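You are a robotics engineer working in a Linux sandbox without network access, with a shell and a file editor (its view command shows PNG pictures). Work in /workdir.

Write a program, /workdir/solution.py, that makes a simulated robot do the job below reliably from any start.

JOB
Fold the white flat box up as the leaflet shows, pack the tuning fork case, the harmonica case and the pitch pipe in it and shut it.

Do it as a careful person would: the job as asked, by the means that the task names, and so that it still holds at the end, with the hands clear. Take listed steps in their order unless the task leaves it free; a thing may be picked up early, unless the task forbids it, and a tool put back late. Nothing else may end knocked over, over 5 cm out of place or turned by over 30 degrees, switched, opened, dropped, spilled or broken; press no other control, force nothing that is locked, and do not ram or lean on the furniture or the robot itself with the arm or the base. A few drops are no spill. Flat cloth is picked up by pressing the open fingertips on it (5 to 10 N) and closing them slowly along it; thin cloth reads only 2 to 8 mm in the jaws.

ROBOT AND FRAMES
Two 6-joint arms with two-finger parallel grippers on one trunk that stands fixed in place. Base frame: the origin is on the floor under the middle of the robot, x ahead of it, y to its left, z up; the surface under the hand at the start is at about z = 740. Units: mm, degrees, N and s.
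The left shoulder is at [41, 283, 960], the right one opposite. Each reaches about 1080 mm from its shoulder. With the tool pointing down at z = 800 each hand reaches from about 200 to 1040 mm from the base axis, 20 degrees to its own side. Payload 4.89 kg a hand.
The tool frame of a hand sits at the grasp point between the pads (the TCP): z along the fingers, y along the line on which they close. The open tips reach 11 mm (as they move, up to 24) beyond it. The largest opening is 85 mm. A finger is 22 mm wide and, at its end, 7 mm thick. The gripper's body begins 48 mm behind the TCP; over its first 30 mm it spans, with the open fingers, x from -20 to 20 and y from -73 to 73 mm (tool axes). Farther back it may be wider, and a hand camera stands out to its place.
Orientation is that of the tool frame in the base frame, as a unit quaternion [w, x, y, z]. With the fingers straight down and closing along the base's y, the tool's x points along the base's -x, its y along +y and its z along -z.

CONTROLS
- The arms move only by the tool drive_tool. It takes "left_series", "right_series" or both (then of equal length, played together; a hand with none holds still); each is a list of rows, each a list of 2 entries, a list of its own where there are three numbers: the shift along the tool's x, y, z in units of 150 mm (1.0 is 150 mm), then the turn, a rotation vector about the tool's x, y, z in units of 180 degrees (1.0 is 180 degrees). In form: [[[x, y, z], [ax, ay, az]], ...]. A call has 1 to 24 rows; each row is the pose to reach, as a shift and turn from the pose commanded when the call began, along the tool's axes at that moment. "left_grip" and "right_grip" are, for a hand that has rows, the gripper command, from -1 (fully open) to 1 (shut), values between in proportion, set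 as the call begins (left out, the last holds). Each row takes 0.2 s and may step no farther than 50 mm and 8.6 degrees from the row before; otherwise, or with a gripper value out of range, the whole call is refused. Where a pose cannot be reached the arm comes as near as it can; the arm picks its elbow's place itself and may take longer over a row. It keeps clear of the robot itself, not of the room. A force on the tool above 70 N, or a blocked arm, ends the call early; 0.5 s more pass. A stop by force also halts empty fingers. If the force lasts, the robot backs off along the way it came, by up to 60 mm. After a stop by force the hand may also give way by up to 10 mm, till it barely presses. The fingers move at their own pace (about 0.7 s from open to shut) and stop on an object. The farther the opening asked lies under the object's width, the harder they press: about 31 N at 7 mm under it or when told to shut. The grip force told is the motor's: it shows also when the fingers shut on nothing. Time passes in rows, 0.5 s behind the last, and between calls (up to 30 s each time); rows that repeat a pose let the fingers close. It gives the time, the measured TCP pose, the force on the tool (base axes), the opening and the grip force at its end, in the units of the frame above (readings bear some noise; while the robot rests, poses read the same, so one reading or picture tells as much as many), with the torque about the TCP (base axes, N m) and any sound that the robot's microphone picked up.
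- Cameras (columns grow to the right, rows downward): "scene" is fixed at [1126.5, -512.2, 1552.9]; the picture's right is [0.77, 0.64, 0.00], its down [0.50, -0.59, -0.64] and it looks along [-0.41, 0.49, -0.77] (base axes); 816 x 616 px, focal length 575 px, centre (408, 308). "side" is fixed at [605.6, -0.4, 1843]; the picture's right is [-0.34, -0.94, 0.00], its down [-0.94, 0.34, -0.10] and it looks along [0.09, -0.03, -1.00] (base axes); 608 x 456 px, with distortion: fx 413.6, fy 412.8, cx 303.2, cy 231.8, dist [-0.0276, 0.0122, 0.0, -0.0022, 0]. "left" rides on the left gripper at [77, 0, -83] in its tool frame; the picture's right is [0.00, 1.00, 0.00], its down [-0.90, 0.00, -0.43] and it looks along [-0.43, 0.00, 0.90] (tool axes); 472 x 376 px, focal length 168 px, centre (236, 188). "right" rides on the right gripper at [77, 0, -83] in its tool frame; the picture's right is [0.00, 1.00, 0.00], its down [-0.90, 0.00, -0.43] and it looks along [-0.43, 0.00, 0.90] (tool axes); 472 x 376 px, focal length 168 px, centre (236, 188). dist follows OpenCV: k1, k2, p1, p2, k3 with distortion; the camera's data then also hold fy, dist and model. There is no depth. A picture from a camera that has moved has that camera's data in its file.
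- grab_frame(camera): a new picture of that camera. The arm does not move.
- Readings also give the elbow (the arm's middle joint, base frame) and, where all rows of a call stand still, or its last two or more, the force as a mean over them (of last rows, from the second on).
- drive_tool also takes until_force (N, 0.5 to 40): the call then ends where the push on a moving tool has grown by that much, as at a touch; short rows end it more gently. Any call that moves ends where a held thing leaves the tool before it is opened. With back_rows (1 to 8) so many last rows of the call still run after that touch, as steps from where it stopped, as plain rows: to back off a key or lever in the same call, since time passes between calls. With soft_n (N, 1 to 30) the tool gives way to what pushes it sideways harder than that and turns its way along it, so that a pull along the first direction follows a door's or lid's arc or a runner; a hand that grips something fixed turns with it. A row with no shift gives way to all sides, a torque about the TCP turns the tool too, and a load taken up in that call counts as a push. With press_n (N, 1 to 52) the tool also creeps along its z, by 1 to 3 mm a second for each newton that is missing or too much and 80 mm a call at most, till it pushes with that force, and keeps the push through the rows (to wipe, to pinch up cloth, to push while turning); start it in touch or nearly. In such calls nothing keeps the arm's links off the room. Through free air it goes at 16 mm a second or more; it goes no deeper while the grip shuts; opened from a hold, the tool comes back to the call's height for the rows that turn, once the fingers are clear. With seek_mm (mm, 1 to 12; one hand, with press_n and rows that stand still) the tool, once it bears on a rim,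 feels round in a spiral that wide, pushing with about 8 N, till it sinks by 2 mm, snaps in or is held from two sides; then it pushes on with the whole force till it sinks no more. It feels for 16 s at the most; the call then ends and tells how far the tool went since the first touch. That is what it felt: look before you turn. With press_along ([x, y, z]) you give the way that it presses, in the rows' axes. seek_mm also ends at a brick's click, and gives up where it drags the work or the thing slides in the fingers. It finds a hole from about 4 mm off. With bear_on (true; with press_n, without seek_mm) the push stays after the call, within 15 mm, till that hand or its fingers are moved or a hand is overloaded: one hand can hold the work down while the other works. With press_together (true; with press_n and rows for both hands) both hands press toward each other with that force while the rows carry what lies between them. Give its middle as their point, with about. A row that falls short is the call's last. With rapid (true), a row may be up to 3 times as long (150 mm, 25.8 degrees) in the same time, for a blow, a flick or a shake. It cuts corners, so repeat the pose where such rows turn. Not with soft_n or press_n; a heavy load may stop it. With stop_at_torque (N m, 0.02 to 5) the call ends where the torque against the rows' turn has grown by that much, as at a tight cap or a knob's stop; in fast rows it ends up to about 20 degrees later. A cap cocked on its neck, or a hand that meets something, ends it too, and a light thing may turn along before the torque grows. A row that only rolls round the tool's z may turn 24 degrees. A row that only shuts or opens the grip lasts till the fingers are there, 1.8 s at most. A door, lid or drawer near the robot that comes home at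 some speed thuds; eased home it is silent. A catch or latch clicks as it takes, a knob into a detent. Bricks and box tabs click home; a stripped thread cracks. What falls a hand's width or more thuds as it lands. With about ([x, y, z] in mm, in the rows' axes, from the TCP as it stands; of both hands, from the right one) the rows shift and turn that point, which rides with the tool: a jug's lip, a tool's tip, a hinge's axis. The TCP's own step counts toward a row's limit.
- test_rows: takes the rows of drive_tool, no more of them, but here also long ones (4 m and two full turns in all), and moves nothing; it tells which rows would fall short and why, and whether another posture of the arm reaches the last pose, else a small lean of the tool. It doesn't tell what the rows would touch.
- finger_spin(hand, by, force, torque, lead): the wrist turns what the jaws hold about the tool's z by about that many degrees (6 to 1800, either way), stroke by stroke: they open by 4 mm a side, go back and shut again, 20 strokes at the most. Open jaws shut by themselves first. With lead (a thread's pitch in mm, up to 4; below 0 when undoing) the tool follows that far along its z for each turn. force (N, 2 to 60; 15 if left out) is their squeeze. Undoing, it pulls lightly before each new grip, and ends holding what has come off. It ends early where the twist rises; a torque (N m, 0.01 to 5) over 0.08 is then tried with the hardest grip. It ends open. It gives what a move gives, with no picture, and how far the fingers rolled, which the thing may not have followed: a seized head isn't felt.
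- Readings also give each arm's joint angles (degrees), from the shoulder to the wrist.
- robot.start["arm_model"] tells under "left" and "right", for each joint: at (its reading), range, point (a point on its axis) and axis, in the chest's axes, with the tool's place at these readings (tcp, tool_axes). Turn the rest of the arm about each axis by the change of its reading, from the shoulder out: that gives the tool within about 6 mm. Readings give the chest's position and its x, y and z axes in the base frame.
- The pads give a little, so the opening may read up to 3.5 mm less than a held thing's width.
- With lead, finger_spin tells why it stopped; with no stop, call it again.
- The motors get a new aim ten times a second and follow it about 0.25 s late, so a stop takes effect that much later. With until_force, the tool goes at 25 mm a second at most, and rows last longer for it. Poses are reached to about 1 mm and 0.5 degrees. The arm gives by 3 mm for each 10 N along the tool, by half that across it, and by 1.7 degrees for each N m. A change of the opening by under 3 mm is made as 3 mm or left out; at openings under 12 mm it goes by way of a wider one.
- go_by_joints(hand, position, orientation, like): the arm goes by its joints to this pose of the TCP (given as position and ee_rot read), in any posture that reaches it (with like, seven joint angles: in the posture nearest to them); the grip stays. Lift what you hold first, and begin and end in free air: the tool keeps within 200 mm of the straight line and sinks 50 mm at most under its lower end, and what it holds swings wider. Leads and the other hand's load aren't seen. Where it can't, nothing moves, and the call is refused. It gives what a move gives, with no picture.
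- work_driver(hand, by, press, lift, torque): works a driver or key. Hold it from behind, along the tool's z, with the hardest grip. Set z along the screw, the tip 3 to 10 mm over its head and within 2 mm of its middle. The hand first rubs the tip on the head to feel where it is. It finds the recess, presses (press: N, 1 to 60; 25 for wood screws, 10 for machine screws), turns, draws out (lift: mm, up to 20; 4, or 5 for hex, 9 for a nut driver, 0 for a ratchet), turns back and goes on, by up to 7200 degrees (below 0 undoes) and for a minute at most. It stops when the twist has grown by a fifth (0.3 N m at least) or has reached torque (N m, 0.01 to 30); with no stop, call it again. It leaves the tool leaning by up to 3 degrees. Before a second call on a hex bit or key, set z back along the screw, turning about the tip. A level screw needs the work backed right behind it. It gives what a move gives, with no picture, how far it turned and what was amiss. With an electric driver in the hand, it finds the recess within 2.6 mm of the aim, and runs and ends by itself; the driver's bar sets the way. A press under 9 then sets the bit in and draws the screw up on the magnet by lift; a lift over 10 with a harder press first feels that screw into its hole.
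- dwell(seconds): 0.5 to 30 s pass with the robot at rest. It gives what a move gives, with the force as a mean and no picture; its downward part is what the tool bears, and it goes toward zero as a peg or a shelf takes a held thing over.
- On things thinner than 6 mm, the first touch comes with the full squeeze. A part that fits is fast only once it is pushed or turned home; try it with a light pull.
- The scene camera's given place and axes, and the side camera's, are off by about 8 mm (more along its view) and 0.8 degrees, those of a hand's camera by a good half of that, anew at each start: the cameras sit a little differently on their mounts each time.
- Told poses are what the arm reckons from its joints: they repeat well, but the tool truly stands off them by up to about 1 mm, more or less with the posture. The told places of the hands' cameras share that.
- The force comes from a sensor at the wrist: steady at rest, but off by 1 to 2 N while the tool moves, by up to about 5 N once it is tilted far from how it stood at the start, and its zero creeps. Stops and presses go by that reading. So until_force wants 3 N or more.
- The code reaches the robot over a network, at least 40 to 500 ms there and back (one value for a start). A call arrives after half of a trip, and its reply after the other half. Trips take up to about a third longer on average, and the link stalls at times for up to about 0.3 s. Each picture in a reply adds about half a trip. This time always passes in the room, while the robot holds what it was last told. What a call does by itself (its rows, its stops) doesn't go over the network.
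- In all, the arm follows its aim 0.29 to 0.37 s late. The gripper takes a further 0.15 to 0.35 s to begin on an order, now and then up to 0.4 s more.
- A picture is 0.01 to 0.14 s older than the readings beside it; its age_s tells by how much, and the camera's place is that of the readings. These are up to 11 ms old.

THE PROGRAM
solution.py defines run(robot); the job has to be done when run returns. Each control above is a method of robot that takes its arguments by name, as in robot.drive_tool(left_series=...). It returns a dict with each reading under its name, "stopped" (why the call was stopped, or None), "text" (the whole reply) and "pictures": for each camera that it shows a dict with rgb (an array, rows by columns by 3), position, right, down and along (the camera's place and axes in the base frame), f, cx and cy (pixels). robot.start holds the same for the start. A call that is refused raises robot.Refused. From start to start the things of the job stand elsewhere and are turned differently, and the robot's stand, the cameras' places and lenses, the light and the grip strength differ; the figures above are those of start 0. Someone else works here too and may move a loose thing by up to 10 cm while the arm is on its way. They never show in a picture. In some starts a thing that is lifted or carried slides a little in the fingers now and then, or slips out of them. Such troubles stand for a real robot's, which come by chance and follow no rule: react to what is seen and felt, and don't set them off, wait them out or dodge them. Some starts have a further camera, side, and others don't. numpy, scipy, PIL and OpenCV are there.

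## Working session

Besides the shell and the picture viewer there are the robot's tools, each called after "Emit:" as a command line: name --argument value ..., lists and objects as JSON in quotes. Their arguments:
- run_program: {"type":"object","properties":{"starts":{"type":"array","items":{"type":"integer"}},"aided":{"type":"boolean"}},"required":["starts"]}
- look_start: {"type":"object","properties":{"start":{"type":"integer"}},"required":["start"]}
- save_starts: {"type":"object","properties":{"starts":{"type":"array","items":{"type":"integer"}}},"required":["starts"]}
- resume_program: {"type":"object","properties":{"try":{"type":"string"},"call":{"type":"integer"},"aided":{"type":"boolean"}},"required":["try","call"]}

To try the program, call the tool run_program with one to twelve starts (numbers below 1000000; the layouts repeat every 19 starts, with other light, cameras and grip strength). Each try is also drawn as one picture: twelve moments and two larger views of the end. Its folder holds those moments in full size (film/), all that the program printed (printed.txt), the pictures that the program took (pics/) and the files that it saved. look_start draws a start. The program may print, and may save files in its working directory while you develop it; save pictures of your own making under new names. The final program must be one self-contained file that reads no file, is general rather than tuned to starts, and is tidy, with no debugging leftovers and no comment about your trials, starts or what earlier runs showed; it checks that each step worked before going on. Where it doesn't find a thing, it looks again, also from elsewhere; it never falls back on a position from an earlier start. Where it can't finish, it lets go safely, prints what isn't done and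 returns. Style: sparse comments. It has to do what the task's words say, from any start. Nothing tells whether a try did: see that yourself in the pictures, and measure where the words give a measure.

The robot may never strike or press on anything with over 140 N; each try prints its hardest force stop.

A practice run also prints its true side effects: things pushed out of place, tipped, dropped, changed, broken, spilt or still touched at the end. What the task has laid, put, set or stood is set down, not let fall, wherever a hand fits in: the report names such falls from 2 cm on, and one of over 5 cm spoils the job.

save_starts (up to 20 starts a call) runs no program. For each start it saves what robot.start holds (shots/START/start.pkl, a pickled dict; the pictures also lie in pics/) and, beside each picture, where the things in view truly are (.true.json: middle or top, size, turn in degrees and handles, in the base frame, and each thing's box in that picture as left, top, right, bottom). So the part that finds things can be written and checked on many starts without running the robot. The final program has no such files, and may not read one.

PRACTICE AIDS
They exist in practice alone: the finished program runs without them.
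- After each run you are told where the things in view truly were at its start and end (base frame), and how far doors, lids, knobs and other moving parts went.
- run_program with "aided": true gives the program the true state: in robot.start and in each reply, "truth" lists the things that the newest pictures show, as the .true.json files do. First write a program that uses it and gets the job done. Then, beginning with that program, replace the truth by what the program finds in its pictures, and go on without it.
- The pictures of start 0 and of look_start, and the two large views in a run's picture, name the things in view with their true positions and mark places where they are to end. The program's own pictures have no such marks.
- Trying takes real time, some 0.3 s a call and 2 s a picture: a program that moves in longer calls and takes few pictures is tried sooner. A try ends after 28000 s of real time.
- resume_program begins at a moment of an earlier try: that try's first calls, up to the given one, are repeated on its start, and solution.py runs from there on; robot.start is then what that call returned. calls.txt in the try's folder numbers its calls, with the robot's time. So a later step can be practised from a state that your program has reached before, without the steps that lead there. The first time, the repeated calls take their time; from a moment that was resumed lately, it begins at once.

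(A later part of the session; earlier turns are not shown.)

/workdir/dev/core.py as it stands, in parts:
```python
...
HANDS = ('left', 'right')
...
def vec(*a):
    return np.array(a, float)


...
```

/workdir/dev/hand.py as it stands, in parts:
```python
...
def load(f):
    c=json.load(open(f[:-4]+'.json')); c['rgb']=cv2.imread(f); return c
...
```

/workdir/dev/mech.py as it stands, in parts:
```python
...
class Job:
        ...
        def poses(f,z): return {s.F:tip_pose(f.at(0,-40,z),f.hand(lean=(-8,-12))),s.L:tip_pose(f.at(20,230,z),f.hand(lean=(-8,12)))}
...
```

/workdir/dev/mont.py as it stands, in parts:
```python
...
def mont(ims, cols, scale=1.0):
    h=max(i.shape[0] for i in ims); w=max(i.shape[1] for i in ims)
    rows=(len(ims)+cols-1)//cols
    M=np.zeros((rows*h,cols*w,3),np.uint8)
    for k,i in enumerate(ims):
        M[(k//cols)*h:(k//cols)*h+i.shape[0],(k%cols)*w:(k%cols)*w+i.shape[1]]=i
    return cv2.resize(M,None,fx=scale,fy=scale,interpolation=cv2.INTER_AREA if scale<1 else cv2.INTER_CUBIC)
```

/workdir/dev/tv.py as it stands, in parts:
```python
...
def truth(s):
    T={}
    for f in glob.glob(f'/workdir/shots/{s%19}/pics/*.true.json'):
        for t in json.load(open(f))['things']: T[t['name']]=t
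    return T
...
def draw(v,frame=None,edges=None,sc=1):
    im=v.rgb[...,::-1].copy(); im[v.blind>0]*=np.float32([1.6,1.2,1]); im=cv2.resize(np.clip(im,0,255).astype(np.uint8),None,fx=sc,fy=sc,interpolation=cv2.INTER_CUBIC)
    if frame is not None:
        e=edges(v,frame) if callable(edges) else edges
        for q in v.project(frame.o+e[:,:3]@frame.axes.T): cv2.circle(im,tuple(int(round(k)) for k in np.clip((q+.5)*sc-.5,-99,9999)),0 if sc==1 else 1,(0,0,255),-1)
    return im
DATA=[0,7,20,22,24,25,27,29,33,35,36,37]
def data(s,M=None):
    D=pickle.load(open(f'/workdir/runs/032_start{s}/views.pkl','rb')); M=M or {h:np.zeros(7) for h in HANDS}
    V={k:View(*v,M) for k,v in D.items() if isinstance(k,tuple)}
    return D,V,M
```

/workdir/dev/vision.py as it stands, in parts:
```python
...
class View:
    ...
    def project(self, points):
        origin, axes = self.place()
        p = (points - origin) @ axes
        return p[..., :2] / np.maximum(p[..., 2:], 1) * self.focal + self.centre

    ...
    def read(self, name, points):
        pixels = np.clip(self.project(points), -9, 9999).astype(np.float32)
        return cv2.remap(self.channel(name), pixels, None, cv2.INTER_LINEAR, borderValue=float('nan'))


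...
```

```bash
cd /workdir; cat dev/collect.py dev/t1.py dev/t2.py dev/mock.py dev/b.sh dev/mont.py; cat dev/kin.py; ls runs | tail -30
```

```text
import pickle
def run(robot):
    a=AidArms(robot); out={}
    def snap(tag,*hands):
        for h in hands or HANDS:
            g=a.look(h); pic=g['pictures'][h] if 'pictures' in g else g
            out[tag,h]=(h,pic,a.pose(h),a.width(h))
        if len(out)==2: print([k for k in g],g['text'][:600])
    W=Frame((0,0),0); S={'left':1,'right':-1}
    a.move({h:[(vec(640,240*S[h],1080),W.hand(lean=(-10,0)))] for h in HANDS},grip={h:85 for h in HANDS}); snap('A')
    b=a.true_frame(); c=b.at(0,60); x=min(c[0]+20,750)
    for tag,yaw in (('B1',80),('B2',-55),('B3',0)):
        a.move({h:[(vec(x,c[1]+155*S[h],915),W.hand((-cos(yaw),S[h]*sin(yaw))))] for h in HANDS}); snap(tag)
    for name,w in (('tuning fork case',30),('harmonica case',34),('pitch pipe',54)):
        t=a.T[name]; h='left' if t['centre'][1]>0 else 'right'
        f=Frame(t['centre'],0 if w==54 else (t['yaw']+90)%180-90)
        away=f.o-vec(41,283*S[h],TABLE); lean=max(0,(np.linalg.norm(away)-885)/4.3)
        R=f.hand(lean=-lean*(unit(away)@f.axes)[:2])
        a.go(h,(f.at(0,0,12)-R[:,2]*85,R),grip=w+26); snap(name,h); out[name]=a.T[name]; print(name,lean,a.short)
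    out['box']=(b.o,b.heading,b.side); out['box2']=a.T['white flat box']
    pickle.dump(out,open('views.pkl','wb'))
exec(open('/workdir/dev/tv.py').read())
E=flat_edges(WHOLE); P=json.load(open('/workdir/dev/poses.json')); ims=[]
for s in list(range(19))+[19,38,57,76]:
    V,M=start_views(s); t=time.time()
    sc,f=search(V,'light',E[::3],(480,-350),(1000,350),range(-180,180,3)); t1=time.time()-t
    f2,ag=fit(V,'light',E,f,(14,8,4,3),M); c,a=P[str(s%19)]
    print(s,'%.2f'%sc,f.o[:2]-c,'%.1f'%((f.heading-np.degrees(a)+180)%360-180),'|',f2.o[:2]-c,'%.1f'%((f2.heading-np.degrees(a)+180)%360-180),'%.2f'%ag,M['left'],M['right'],'%.1f %.1f'%(t1,time.time()-t))
    if s in (1,6,17,5): ims+=[draw(v,f2,E) for v in V]
cv2.imwrite('/workdir/dev/m1.png',mont(ims,4))
exec(open('/workdir/dev/tv.py').read())
E=flat_edges(WHOLE); res=[]; cal={}
for s in DATA:
    D,V,M=data(s); t=time.time(); A=[V['A',h] for h in HANDS]; all_=[V[k,h] for k in ('A','B1','B2','B3') for h in HANDS]
    sc,f=search(A,'light',E[::3],(480,-350),(1000,350),range(-180,180,3))
    f,ag=fit(A,'light',E,f,(14,8),M); f,ag=fit(all_,'light',E,f,(12,8,4,2),M)
    T=Frame(*D['box']); dh=lambda f:(f.heading-T.heading+90)%180-90
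    g,ag3=fit([V['B3',h] for h in HANDS],'light',E,f); cal[s]=(M,f.o,f.heading)
    print(s,'%.2f %.2f'%(sc,ag),f.local(T.o)[:2],'%.2f'%dh(f),'B3',f.local(g.o)[:2],'%.2f'%(g.heading-f.heading),M['left'],M['right'],'%.1f'%(time.time()-t))
    r=[]
    for v in all_[2:]:
        px,vis,good,scale=trace(v,'light',f,E,3); m=((f.local(v.cast(px,E[:,2]))[:,:2]-E[:,:2])*E[:,3:5]).sum(1); r.append(np.where(good&(scale>.5),m,np.nan))
    res.append(np.nanmedian(r,0))
res=np.nanmedian(res,0); i=0
for n,sg in WHOLE:
    e=edge_points(OUTLINE[n],CARD,sg); 
    if sg==1: print(n,' '.join('%.0f,%.0f:%.1f/%.1f'%(a[0],a[1],b,c) for a,b,c in list(zip(e,res[i:i+len(e)],res[i-len(e):i]))[::2]))
    i+=len(e)
pickle.dump(cal,open('/workdir/dev/cal.pkl','wb'))
D,V,M=data(25,cal[25][0]); f=Frame(*cal[25][1:])
cv2.imwrite('/workdir/dev/m1.png',mont([draw(V[k,h],f,E) for h in HANDS for k in ('A','B1','B2','B3')],4))
import sys,json,glob,pickle,importlib.util; sys.path.insert(0,'/workdir/dev')
from kin import *
class Mock:
    class Refused(Exception): pass
    def __init__(s,start,verbose=False):
        s.start=pickle.load(open(f'/workdir/shots/{start}/start.pkl','rb')); T={}
        for f in glob.glob(f'/workdir/shots/{start}/pics/*.true.json'):
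            for t in json.load(open(f))['things']: T[t['name']]=t
        s.truth=s.start['truth']=list(T.values()); s.arm={h:Arm(h) for h in ('left','right')}; s.cmd={}; s.w={}; s.t=0; s.n=0; s.v=verbose; s.warn=[]
        for h,a in s.arm.items():
            s.cmd[h]=(np.array(s.start[h+'_position']),np.diag([-1.,1,-1])); a.q,_=a.ik(*s.cmd[h]); s.w[h]=85
    def reply(s,stopped=None):
        r={'stopped':stopped,'text':'time: 0','time':s.t,'truth':s.truth,'pictures':{}}
        for h,(p,R) in s.cmd.items():
            q=Ro.from_matrix(R).as_quat(); r.update({h+'_position':p.tolist(),h+'_ee_rot':[q[3],*q[:3]],h+'_ft_force':[0,0,0],h+'_torque':[0,0,0],h+'_width':s.w[h],h+'_gripper_force':0,h+'_joint angles':np.insert(np.degrees(s.arm[h].q),2,0).tolist()})
        return r
    def grab_frame(s,camera):
        s.n+=1; return {'truth':s.truth,'pictures':s.start['pictures']}
    def dwell(s,seconds): s.t+=seconds; s.n+=1; return s.reply()
    def drive_tool(s,**k):
        s.n+=1; c0=dict(s.cmd); hs=[h for h in s.arm if h+'_series' in k]; n=len(k[hs[0]+'_series']); assert 1<=n<=24 and all(len(k[h+'_series'])==n for h in hs)
        for h in hs:
            if h+'_grip' in k: s.w[h]=(1-k[h+'_grip'])*42.5
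        worst=(1e9,); err=0; el=999; low=1e9; j6=0
        for i in range(n):
            for h in hs:
                d,rv=k[h+'_series'][i]; p=c0[h][0]+c0[h][1]@np.array(d)*150; R=c0[h][1]@Ro.from_rotvec(np.array(rv)*np.pi).as_matrix()
                assert np.linalg.norm(p-s.cmd[h][0])<=50.01 and np.degrees(Ro.from_matrix(R@s.cmd[h][1].T).magnitude())<=8.61
                s.cmd[h]=(p,R); a=s.arm[h]; a.q,e=a.ik(p,R); err=max(err,e); el=min(el,np.degrees(a.q[2])); j6=max(j6,abs(np.degrees(a.q[5])))
            S=[a.spheres(a.q,s.w[h]) for h,a in s.arm.items()]; g,ij=gap(*S)
            if g<worst[0]: worst=(g,i,[int(x) if x<NH else 'arm%d'%(x-NH) for x in ij])
            low=min(low,min((x[NH:,2]-x[NH:,3]).min() for x in S))
        s.t+=n*.2+.8
        if s.v or err>.5 or worst[0]<15 or el<20 or low<800 or j6>165:
            import traceback
            st=[f.name+':%d'%f.lineno for f in traceback.extract_stack() if f.filename.endswith('solution.py') and f.name not in('move','go','run')]
            print('   MOCK #%d'%s.n,'/'.join(st[-3:]),hs,'err %.1f elbow %.0f j6 %.0f low %.0f gap %.0f'%(err,el,j6,low,worst[0]),worst[1:])
        return s.reply()
if __name__=='__main__':
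    sp=importlib.util.spec_from_file_location('sol','/workdir/solution.py'); m=importlib.util.module_from_spec(sp); sp.loader.exec_module(m); m.DRY=True; m.print=lambda *a,**k:None
    for st in sys.argv[1:]:
        r=Mock(int(st)); print('start',st); m.run(r); print(' time %.0f calls %d'%(r.t,r.n))
#!/bin/bash
cd /workdir; cat dev/core.py dev/aid.py dev/mech.py | sed "s/^FROM,TO=.*/FROM,TO='$1','$2'/" > solution.py
import cv2, numpy as np, sys
def mont(ims, cols, scale=1.0):
    h=max(i.shape[0] for i in ims); w=max(i.shape[1] for i in ims)
    rows=(len(ims)+cols-1)//cols
    M=np.zeros((rows*h,cols*w,3),np.uint8)
    for k,i in enumerate(ims):
        M[(k//cols)*h:(k//cols)*h+i.shape[0],(k%cols)*w:(k%cols)*w+i.shape[1]]=i
    return cv2.resize(M,None,fx=scale,fy=scale,interpolation=cv2.INTER_AREA if scale<1 else cv2.INTER_CUBIC)
import numpy as np, pickle
from scipy.spatial.transform import Rotation as Ro
M=pickle.load(open('/workdir/shots/0/start.pkl','rb'))['arm_model']
CH=np.array([0,0,960.]); J=[0,1,3,4,5,6]
def rod(a,t):
    K=np.array([[0,-a[2],a[1]],[a[2],0,-a[0]],[-a[1],a[0],0]]); return np.eye(3)+np.sin(t)*K+(1-np.cos(t))*K@K
class Arm:
    def __init__(s,h):
        m=M[h]; s.h=h; s.at=np.radians(m['at'])[J]; s.rng=np.radians(m['range'])[J]; s.pt=np.array(m['point'])[J]+CH
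        s.ax=np.array(m['axis'])[J]; s.ax/=np.linalg.norm(s.ax,axis=1)[:,None]; s.tcp=np.array(m['tcp'])+CH; s.R0=np.array(m['tool_axes']).T; s.q=s.at.copy()
    def fk(s,q):
        R=np.eye(3); t=np.zeros(3); P=[];Ax=[]
        for i in range(6):
            P.append(R@s.pt[i]+t); Ax.append(R@s.ax[i]); Ri=rod(s.ax[i],q[i]-s.at[i]); t=t+R@(s.pt[i]-Ri@s.pt[i]); R=R@Ri
        return R@s.tcp+t,R@s.R0,np.array(P),np.array(Ax)
    def ik(s,p,R,q=None,it=40):
        q=(s.q if q is None else q).copy()
        for _ in range(it):
            a,B,P,Ax=s.fk(q); e=np.r_[p-a,300*Ro.from_matrix(R@B.T).as_rotvec()]
            if np.linalg.norm(e)<.05: break
            Jm=np.r_[np.cross(Ax,a-P).T,300*Ax.T]; d=Jm.T@np.linalg.solve(Jm@Jm.T+25*np.eye(6),e)
            q=np.clip(q+d*min(1,.3/np.abs(d).max()),s.rng[:,0],s.rng[:,1])
        return q,np.linalg.norm(e)
    def spheres(s,q,w=0):
        p,R,P,Ax=s.fk(q); L=hand_spheres(w); S=[np.r_[p+R@l[:3],l[3]] for l in L]
        def cap(a,b,r,n):
            for t in np.linspace(0,1,n): S.append(np.r_[a+(b-a)*t,r])
        z=R[:,2]; w3=p-242*z
        cap(p-140*z,p-260*z,42,5); cap(w3,P[4],42,3); 
        d=(P[4]-w3)/100; cap(P[4],P[4]+d*15,42,2); e=P[3]-P[4]; e/=np.linalg.norm(e); cap(P[4],P[3]+e*15,44,5); cap(P[3],P[2],45,10); cap(P[2],P[1],65,8)
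        return np.array(S)
def hand_spheres(w):
    yo=37.6-(85-w)/2; tip=11+np.sqrt(57.1**2-yo**2)-43.3; L=[]
    for sg in (1,-1):
        for x in (-7,7):
            for z in (4,14,24): L.append((x,sg*(w/2+3.5),tip-z,4))
        L+= [(0,sg*(w/2+8),tip-38,14),(0,sg*(w/2+17),tip-52,15),(0,sg*(w/4+35),tip/2-56,16),(0,sg*(47+w/20),-62,18),(0,sg*20,-60,20)]
    L+=[(0,0,-100,38),(0,0,-125,38),(-38,12,-90,19),(-38,-12,-90,19),(-38,12,-112,19),(-38,-12,-112,19),(80,0,-97,21),(55,0,-115,12)]
    return np.array(L)
NH=len(hand_spheres(0))
def gap(a,b):
    d=np.linalg.norm(a[:,None,:3]-b[None,:,:3],axis=2)-a[:,None,3]-b[None,:,3]; i=np.unravel_index(d.argmin(),d.shape); return d.min(),i
if __name__=='__main__':
    D=np.diag([-1.,1,-1]); A=Arm('right')
    for name,R in [('down',D),('side20',Ro.from_euler('x',20,degrees=True).as_matrix()@D),('side35',Ro.from_euler('x',35,degrees=True).as_matrix()@D),('fwd10',Ro.from_euler('y',-10,degrees=True).as_matrix()@D),('fwd20',Ro.from_euler('y',-20,degrees=True).as_matrix()@D),('back15',Ro.from_euler('y',15,degrees=True).as_matrix()@D)]:
        out=[]
        for y in (-400,-300,-200,-100,0,100,200):
            q=A.at.copy(); best=0
            for x in range(600,1150,5):
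                q,e=A.ik(np.array([x,y,741.])-24*R[:,2],R,q)
                if e>.5 or np.degrees(q[2])<18: break
                best=x
            out.append(best)
        print(name,out)
024_start2
025_start2
026_start11
026_start12
026_start13
026_start15
026_start2
026_start9
027_start15
028_start15
029_start11
029_start12
029_start13
029_start15
029_start2
029_start9
030_start2
031_start2
032_start0
032_start20
032_start22
032_start24
032_start25
032_start27
032_start29
032_start33
032_start35
032_start36
032_start37
032_start7
```

View /workdir/start0/pics/000_scene.png

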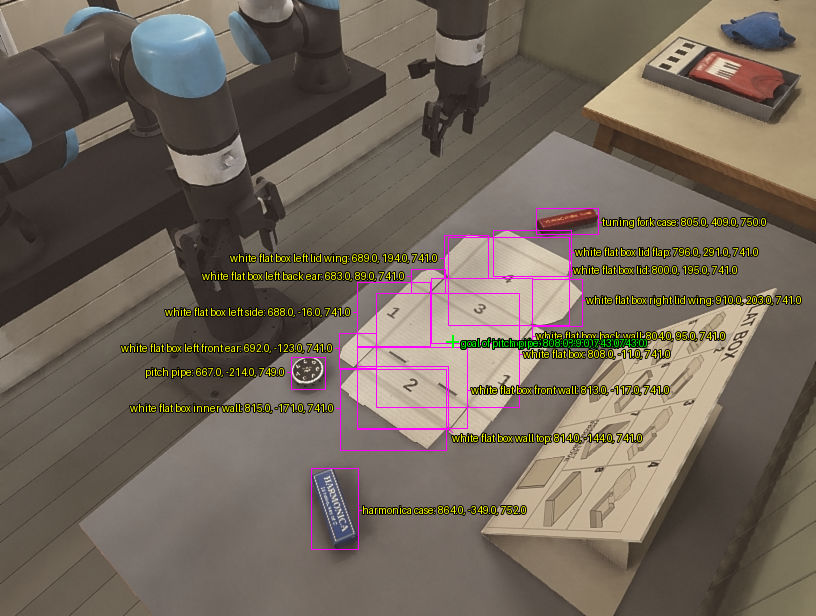

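```bash
cd /workdir; cat > dev/t3.py <<'E'
exec(open('/workdir/dev/tv.py').read())
P=json.load(open('/workdir/dev/poses.json'))
for s in range(19):
    T=truth(s); c,a=P[str(s)]
    print(s,'box',np.round(c),'%.0f'%np.degrees(a),*['%s(%.0f,%.0f,%.0f)'%(n[:4],T[n]['centre'][0],T[n]['centre'][1],T[n]['yaw']) if n in T else n+'-' for n in ('tuning fork case','harmonica case','pitch pipe','flat box leaflet')], [n for n in T if 'box' not in n and n not in ('tuning fork case','harmonica case','pitch pipe')])
print(truth(6)['flat box leaflet'])
ims=[]
for s in (0,25,24,20,35,36):
    D,V,M=data(s)
    ims+=[draw(V['A',h]) for h in HANDS]
cv2.imwrite('/workdir/dev/m1.png',mont(ims,4))
E
python3 dev/t3.py
```

```text
0 box [808. -11.] 2 tuni(805,409,58) harm(864,-349,-27) pitc(667,-214,57) flat box leaflet- []
1 box [793. -28.] 26 tuni(794,371,103) harm(737,-357,173) pitc(1031,-286,-126) flat box leaflet- []
2 box [616.  74.] 179 tuni(705,345,167) harm(853,-453,176) pitc(597,-407,2) flat box leaflet- []
3 box [706. -64.] 24 tuni(860,430,-72) harm(746,-302,59) pitc(854,-306,55) flat box leaflet- []
4 box [ 682. -114.] 15 tuni(608,295,20) harm(605,-416,-155) pitc(792,-398,-47) flat box leaflet- []
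5 box [784. 138.] 124 tuni(601,315,117) harm(644,-291,-151) pitc(845,-280,-23) flat box leaflet- []
6 box [642. 105.] 4 tuni(675,518,-69) harm(618,-307,-158) pitc(906,-155,-155) flat box leaflet- []
7 box [736.  -9.] -14 tuni(824,396,172) harm(831,-275,70) pitc(659,-227,-35) flat box leaflet- []
8 box [752.  59.] 50 tuni(702,476,-24) harm(621,-311,69) pitc(931,-316,90) flat box leaflet- []
9 box [789.  48.] 13 tuni(644,455,-6) harm(750,-268,-18) pitc(562,-186,150) flat box leaflet- []
10 box [649. -17.] -15 tuni(699,382,119) harm(569,-386,-131) pitc(712,-326,158) flat box leaflet- []
11 box [626. -86.] 7 tuni(589,314,-156) harm(631,-410,-2) pitc(814,-390,-133) flat box leaflet- []
12 box [651.  56.] 158 tuni(744,345,-178) harm(672,-348,-60) pitc(783,-339,-75) flat box leaflet- []
13 box [755. -45.] 8 tuni(769,392,-100) harm(716,-313,-62) pitc(832,-331,-161) flat box leaflet- []
14 box [ 728. -148.] 33 tuni(697,410,-81) harm(692,-453,-82) pitc(859,-472,59) flat box leaflet- []
15 box [747. -39.] 12 tuni(679,365,150) harm(703,-301,-176) pitc(877,-372,-166) flat box leaflet- []
16 box [692.  88.] -158 tuni(834,394,114) harm(972,-353,-104) pitc(803,-354,147) flat box leaflet- []
17 box [ 838. -138.] 30 tuni(830,258,172) harm(712,-384,68) pitc(805,-430,140) flat box leaflet- []
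18 box [621. 124.] -165 tuni(794,427,116) harm(620,-300,-79) pitc(857,-231,-31) flat box leaflet- []Traceback (most recent call last):
  File "/workdir/dev/t3.py", line 6, in <module>
    print(truth(6)['flat box leaflet'])
          ~~~~~~~~^^^^^^^^^^^^^^^^^^^^
KeyError: 'flat box leaflet'
```

View /workdir/dev/m1.png

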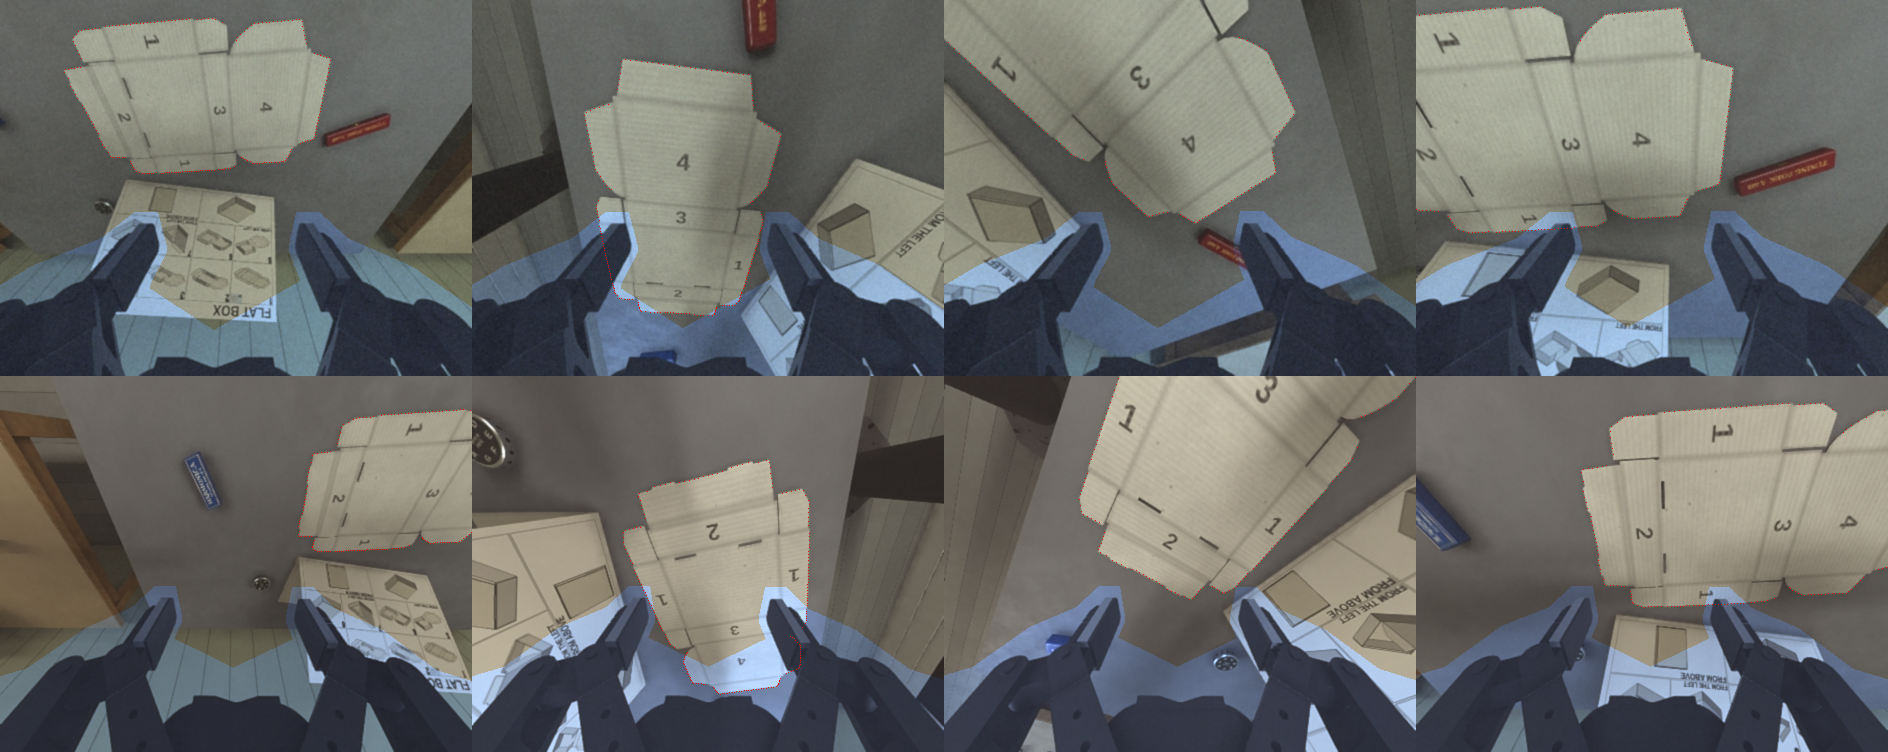

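```bash
cd /workdir; cat > dev/t3.py <<'E'
exec(open('/workdir/dev/tv.py').read())
ims=[]
for s in (0,24,20,35,36,33,27,29):
    D,V,M=data(s)
    ims+=[draw(V['A',h]) for h in HANDS]
cv2.imwrite('/workdir/dev/m1.png',mont(ims,4))
E
python3 dev/t3.py; grep -h -i leaflet runs/032*/*.txt | head; ls runs/032_start25
```

```text
calls.txt
film
film.png
pics
printed.txt
solution.py
views.pkl
```

View /workdir/dev/m1.png

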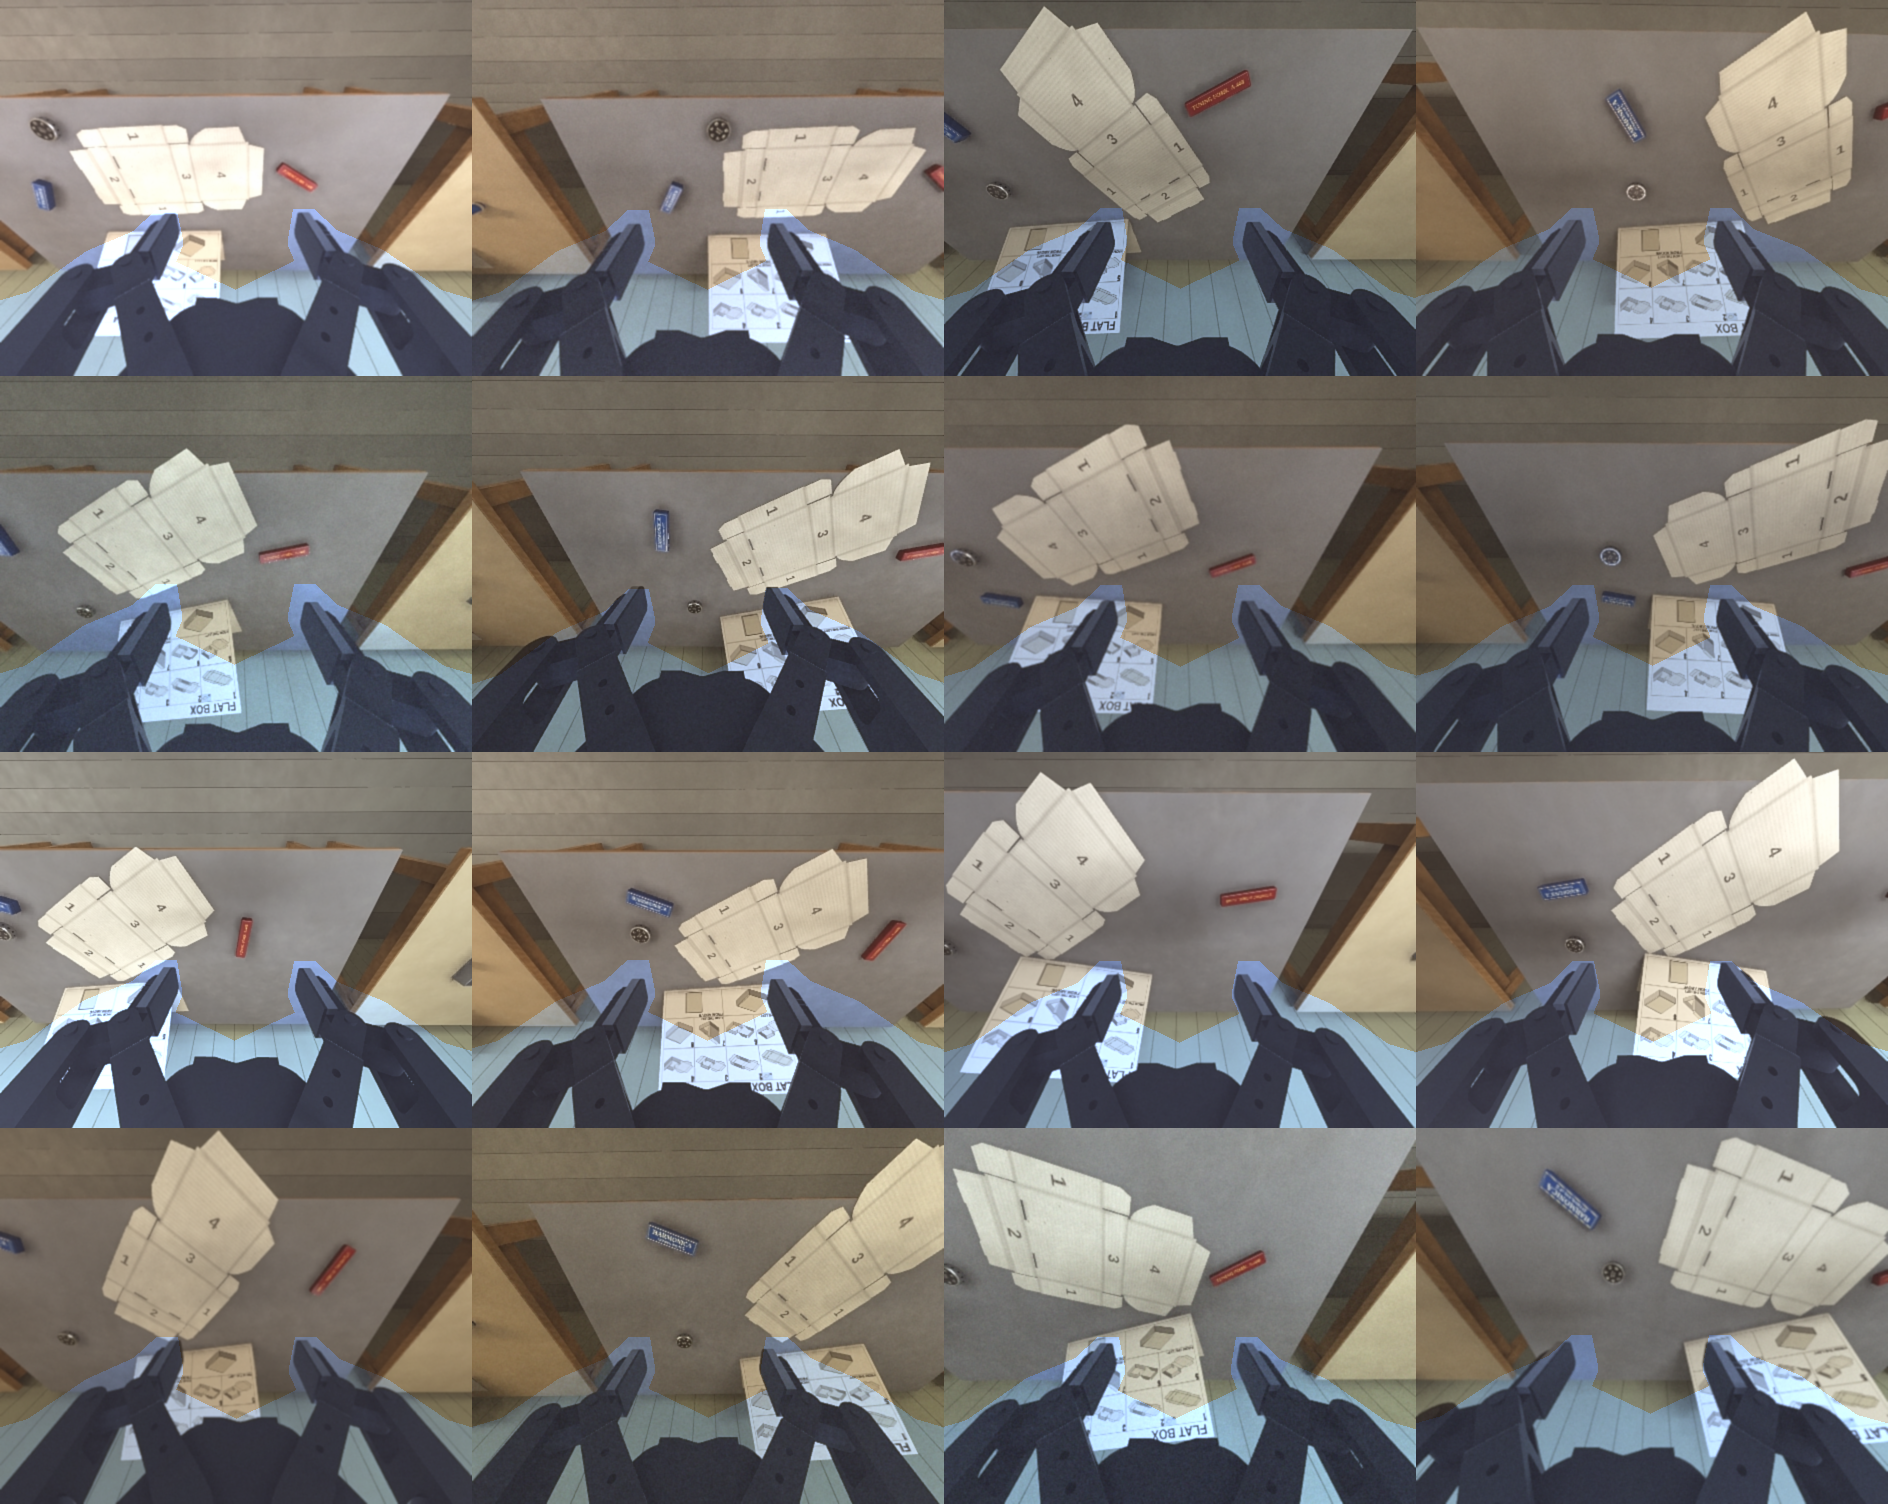

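```bash
cd /workdir; cat > dev/t3.py <<'E'
exec(open('/workdir/dev/tv.py').read())
cal=pickle.load(open('dev/cal.pkl','rb'))
ims=[]
for s in DATA:
    D,V,M=data(s,cal[s][0])
    for n in ('tuning fork case','harmonica case','pitch pipe'):
        v=[V[k] for k in V if k[0]==n][0]
        c=v.project(vec(*D[n]['centre'])); im=np.clip(v.rgb[...,::-1],0,255).astype(np.uint8)
        ims.append(cv2.resize(cv2.getRectSubPix(im,(150,150),tuple(map(float,c))),None,fx=2,fy=2,interpolation=cv2.INTER_CUBIC))
cv2.imwrite('/workdir/dev/m1.png',mont(ims,6))
E
python3 dev/t3.py; grep -n -i -B3 -A3 "left the tool\|slip" runs/029_start*/printed.txt | cut -c1-230 | head -60
```

```text
runs/029_start12/printed.txt-55-got30.0   #130 t282 l[ 118.2 -295.6   28.6] F[-0.1  0.1  0.2] | lbe~92 llw=91 lf=57 rbe~92 rlw=90 d[-0.  0.] 0.0
runs/029_start12/printed.txt-56-got33.9   #139 t300 r[ 58.8 398.2  28.5] F[0.9 0.2 0.1] | lbe=92 llw=91 lf=57 rbe~92 rlw=90 d[0. 0.] 0.0
runs/029_start12/printed.txt-57-got53.5   #148 t318 r[169.9 387.3  25.4] F[ 0.1 -0.3  0.1] | lbe=92 llw=91 lf=57 rbe~92 rlw=90 d[0. 0.] 0.0
runs/029_start12/printed.txt:58:  ! #149 ['stopped in row 9 (right hand): the held thing left the tool; the commanded pose is now the measured one']
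runs/029_start12/printed.txt-59-got53.5   #154 t326 r[144.5 307.7  25.1] F[ 0.4 -0.1 -0.1] | lbe=92 llw=91 lf=57 rbe~92 rlw=90 d[0. 0.] 0.0
runs/029_start12/printed.txt-60-{'tuning fork case': array([-15.4,  51.7,  13. ]), 'harmonica case': array([-30.8, -26.1,  15. ]), 'pitch pipe': array([54.7,  2.3, 12. ])}
runs/029_start12/printed.txt-61-== raise_lid 159
--
runs/029_start2/printed.txt-53-== pack 119
runs/029_start2/printed.txt-54-got30.1   #126 t295 l[ 141.8 -272.8   28.9] F[-0.2  0.1 -0.5] | lbe=93 llw=92 lf=58 rbe~93 rlw=92 d[0. 0.] 0.0
runs/029_start2/printed.txt-55-got33.9   #135 t315 r[286.5 525.6  27.3] F[-0.7  0.7  0.2] | lbe=93 llw=92 lf=58 rbe=93 rlw~92 d[ 0.1 -0. ] 0.0
runs/029_start2/printed.txt:56:  ! #136 ['stopped in row 15 (right hand): the held thing left the tool; the commanded pose is now the measured one']
runs/029_start2/printed.txt-57-got33.9   #141 t325 r[145.6 297.   28.5] F[-0.9  0.7  0.4] | lbe=93 llw=92 lf=58 rbe~93 rlw=92 d[0. 0.] -0.0
runs/029_start2/printed.txt-58-got54.1   #150 t345 r[ 30.1 477.9  25.2] F[-0.2  0.9  0.6] | lbe~93 llw=92 lf=58 rbe~93 rlw=92 d[0. 0.] 0.0
runs/029_start2/printed.txt-59-{'tuning fork case': array([-13.9,  51.6,  13. ]), 'harmonica case': array([-30.5, -25.5,  15. ]), 'pitch pipe': array([54.4,  2. , 12. ])}
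```

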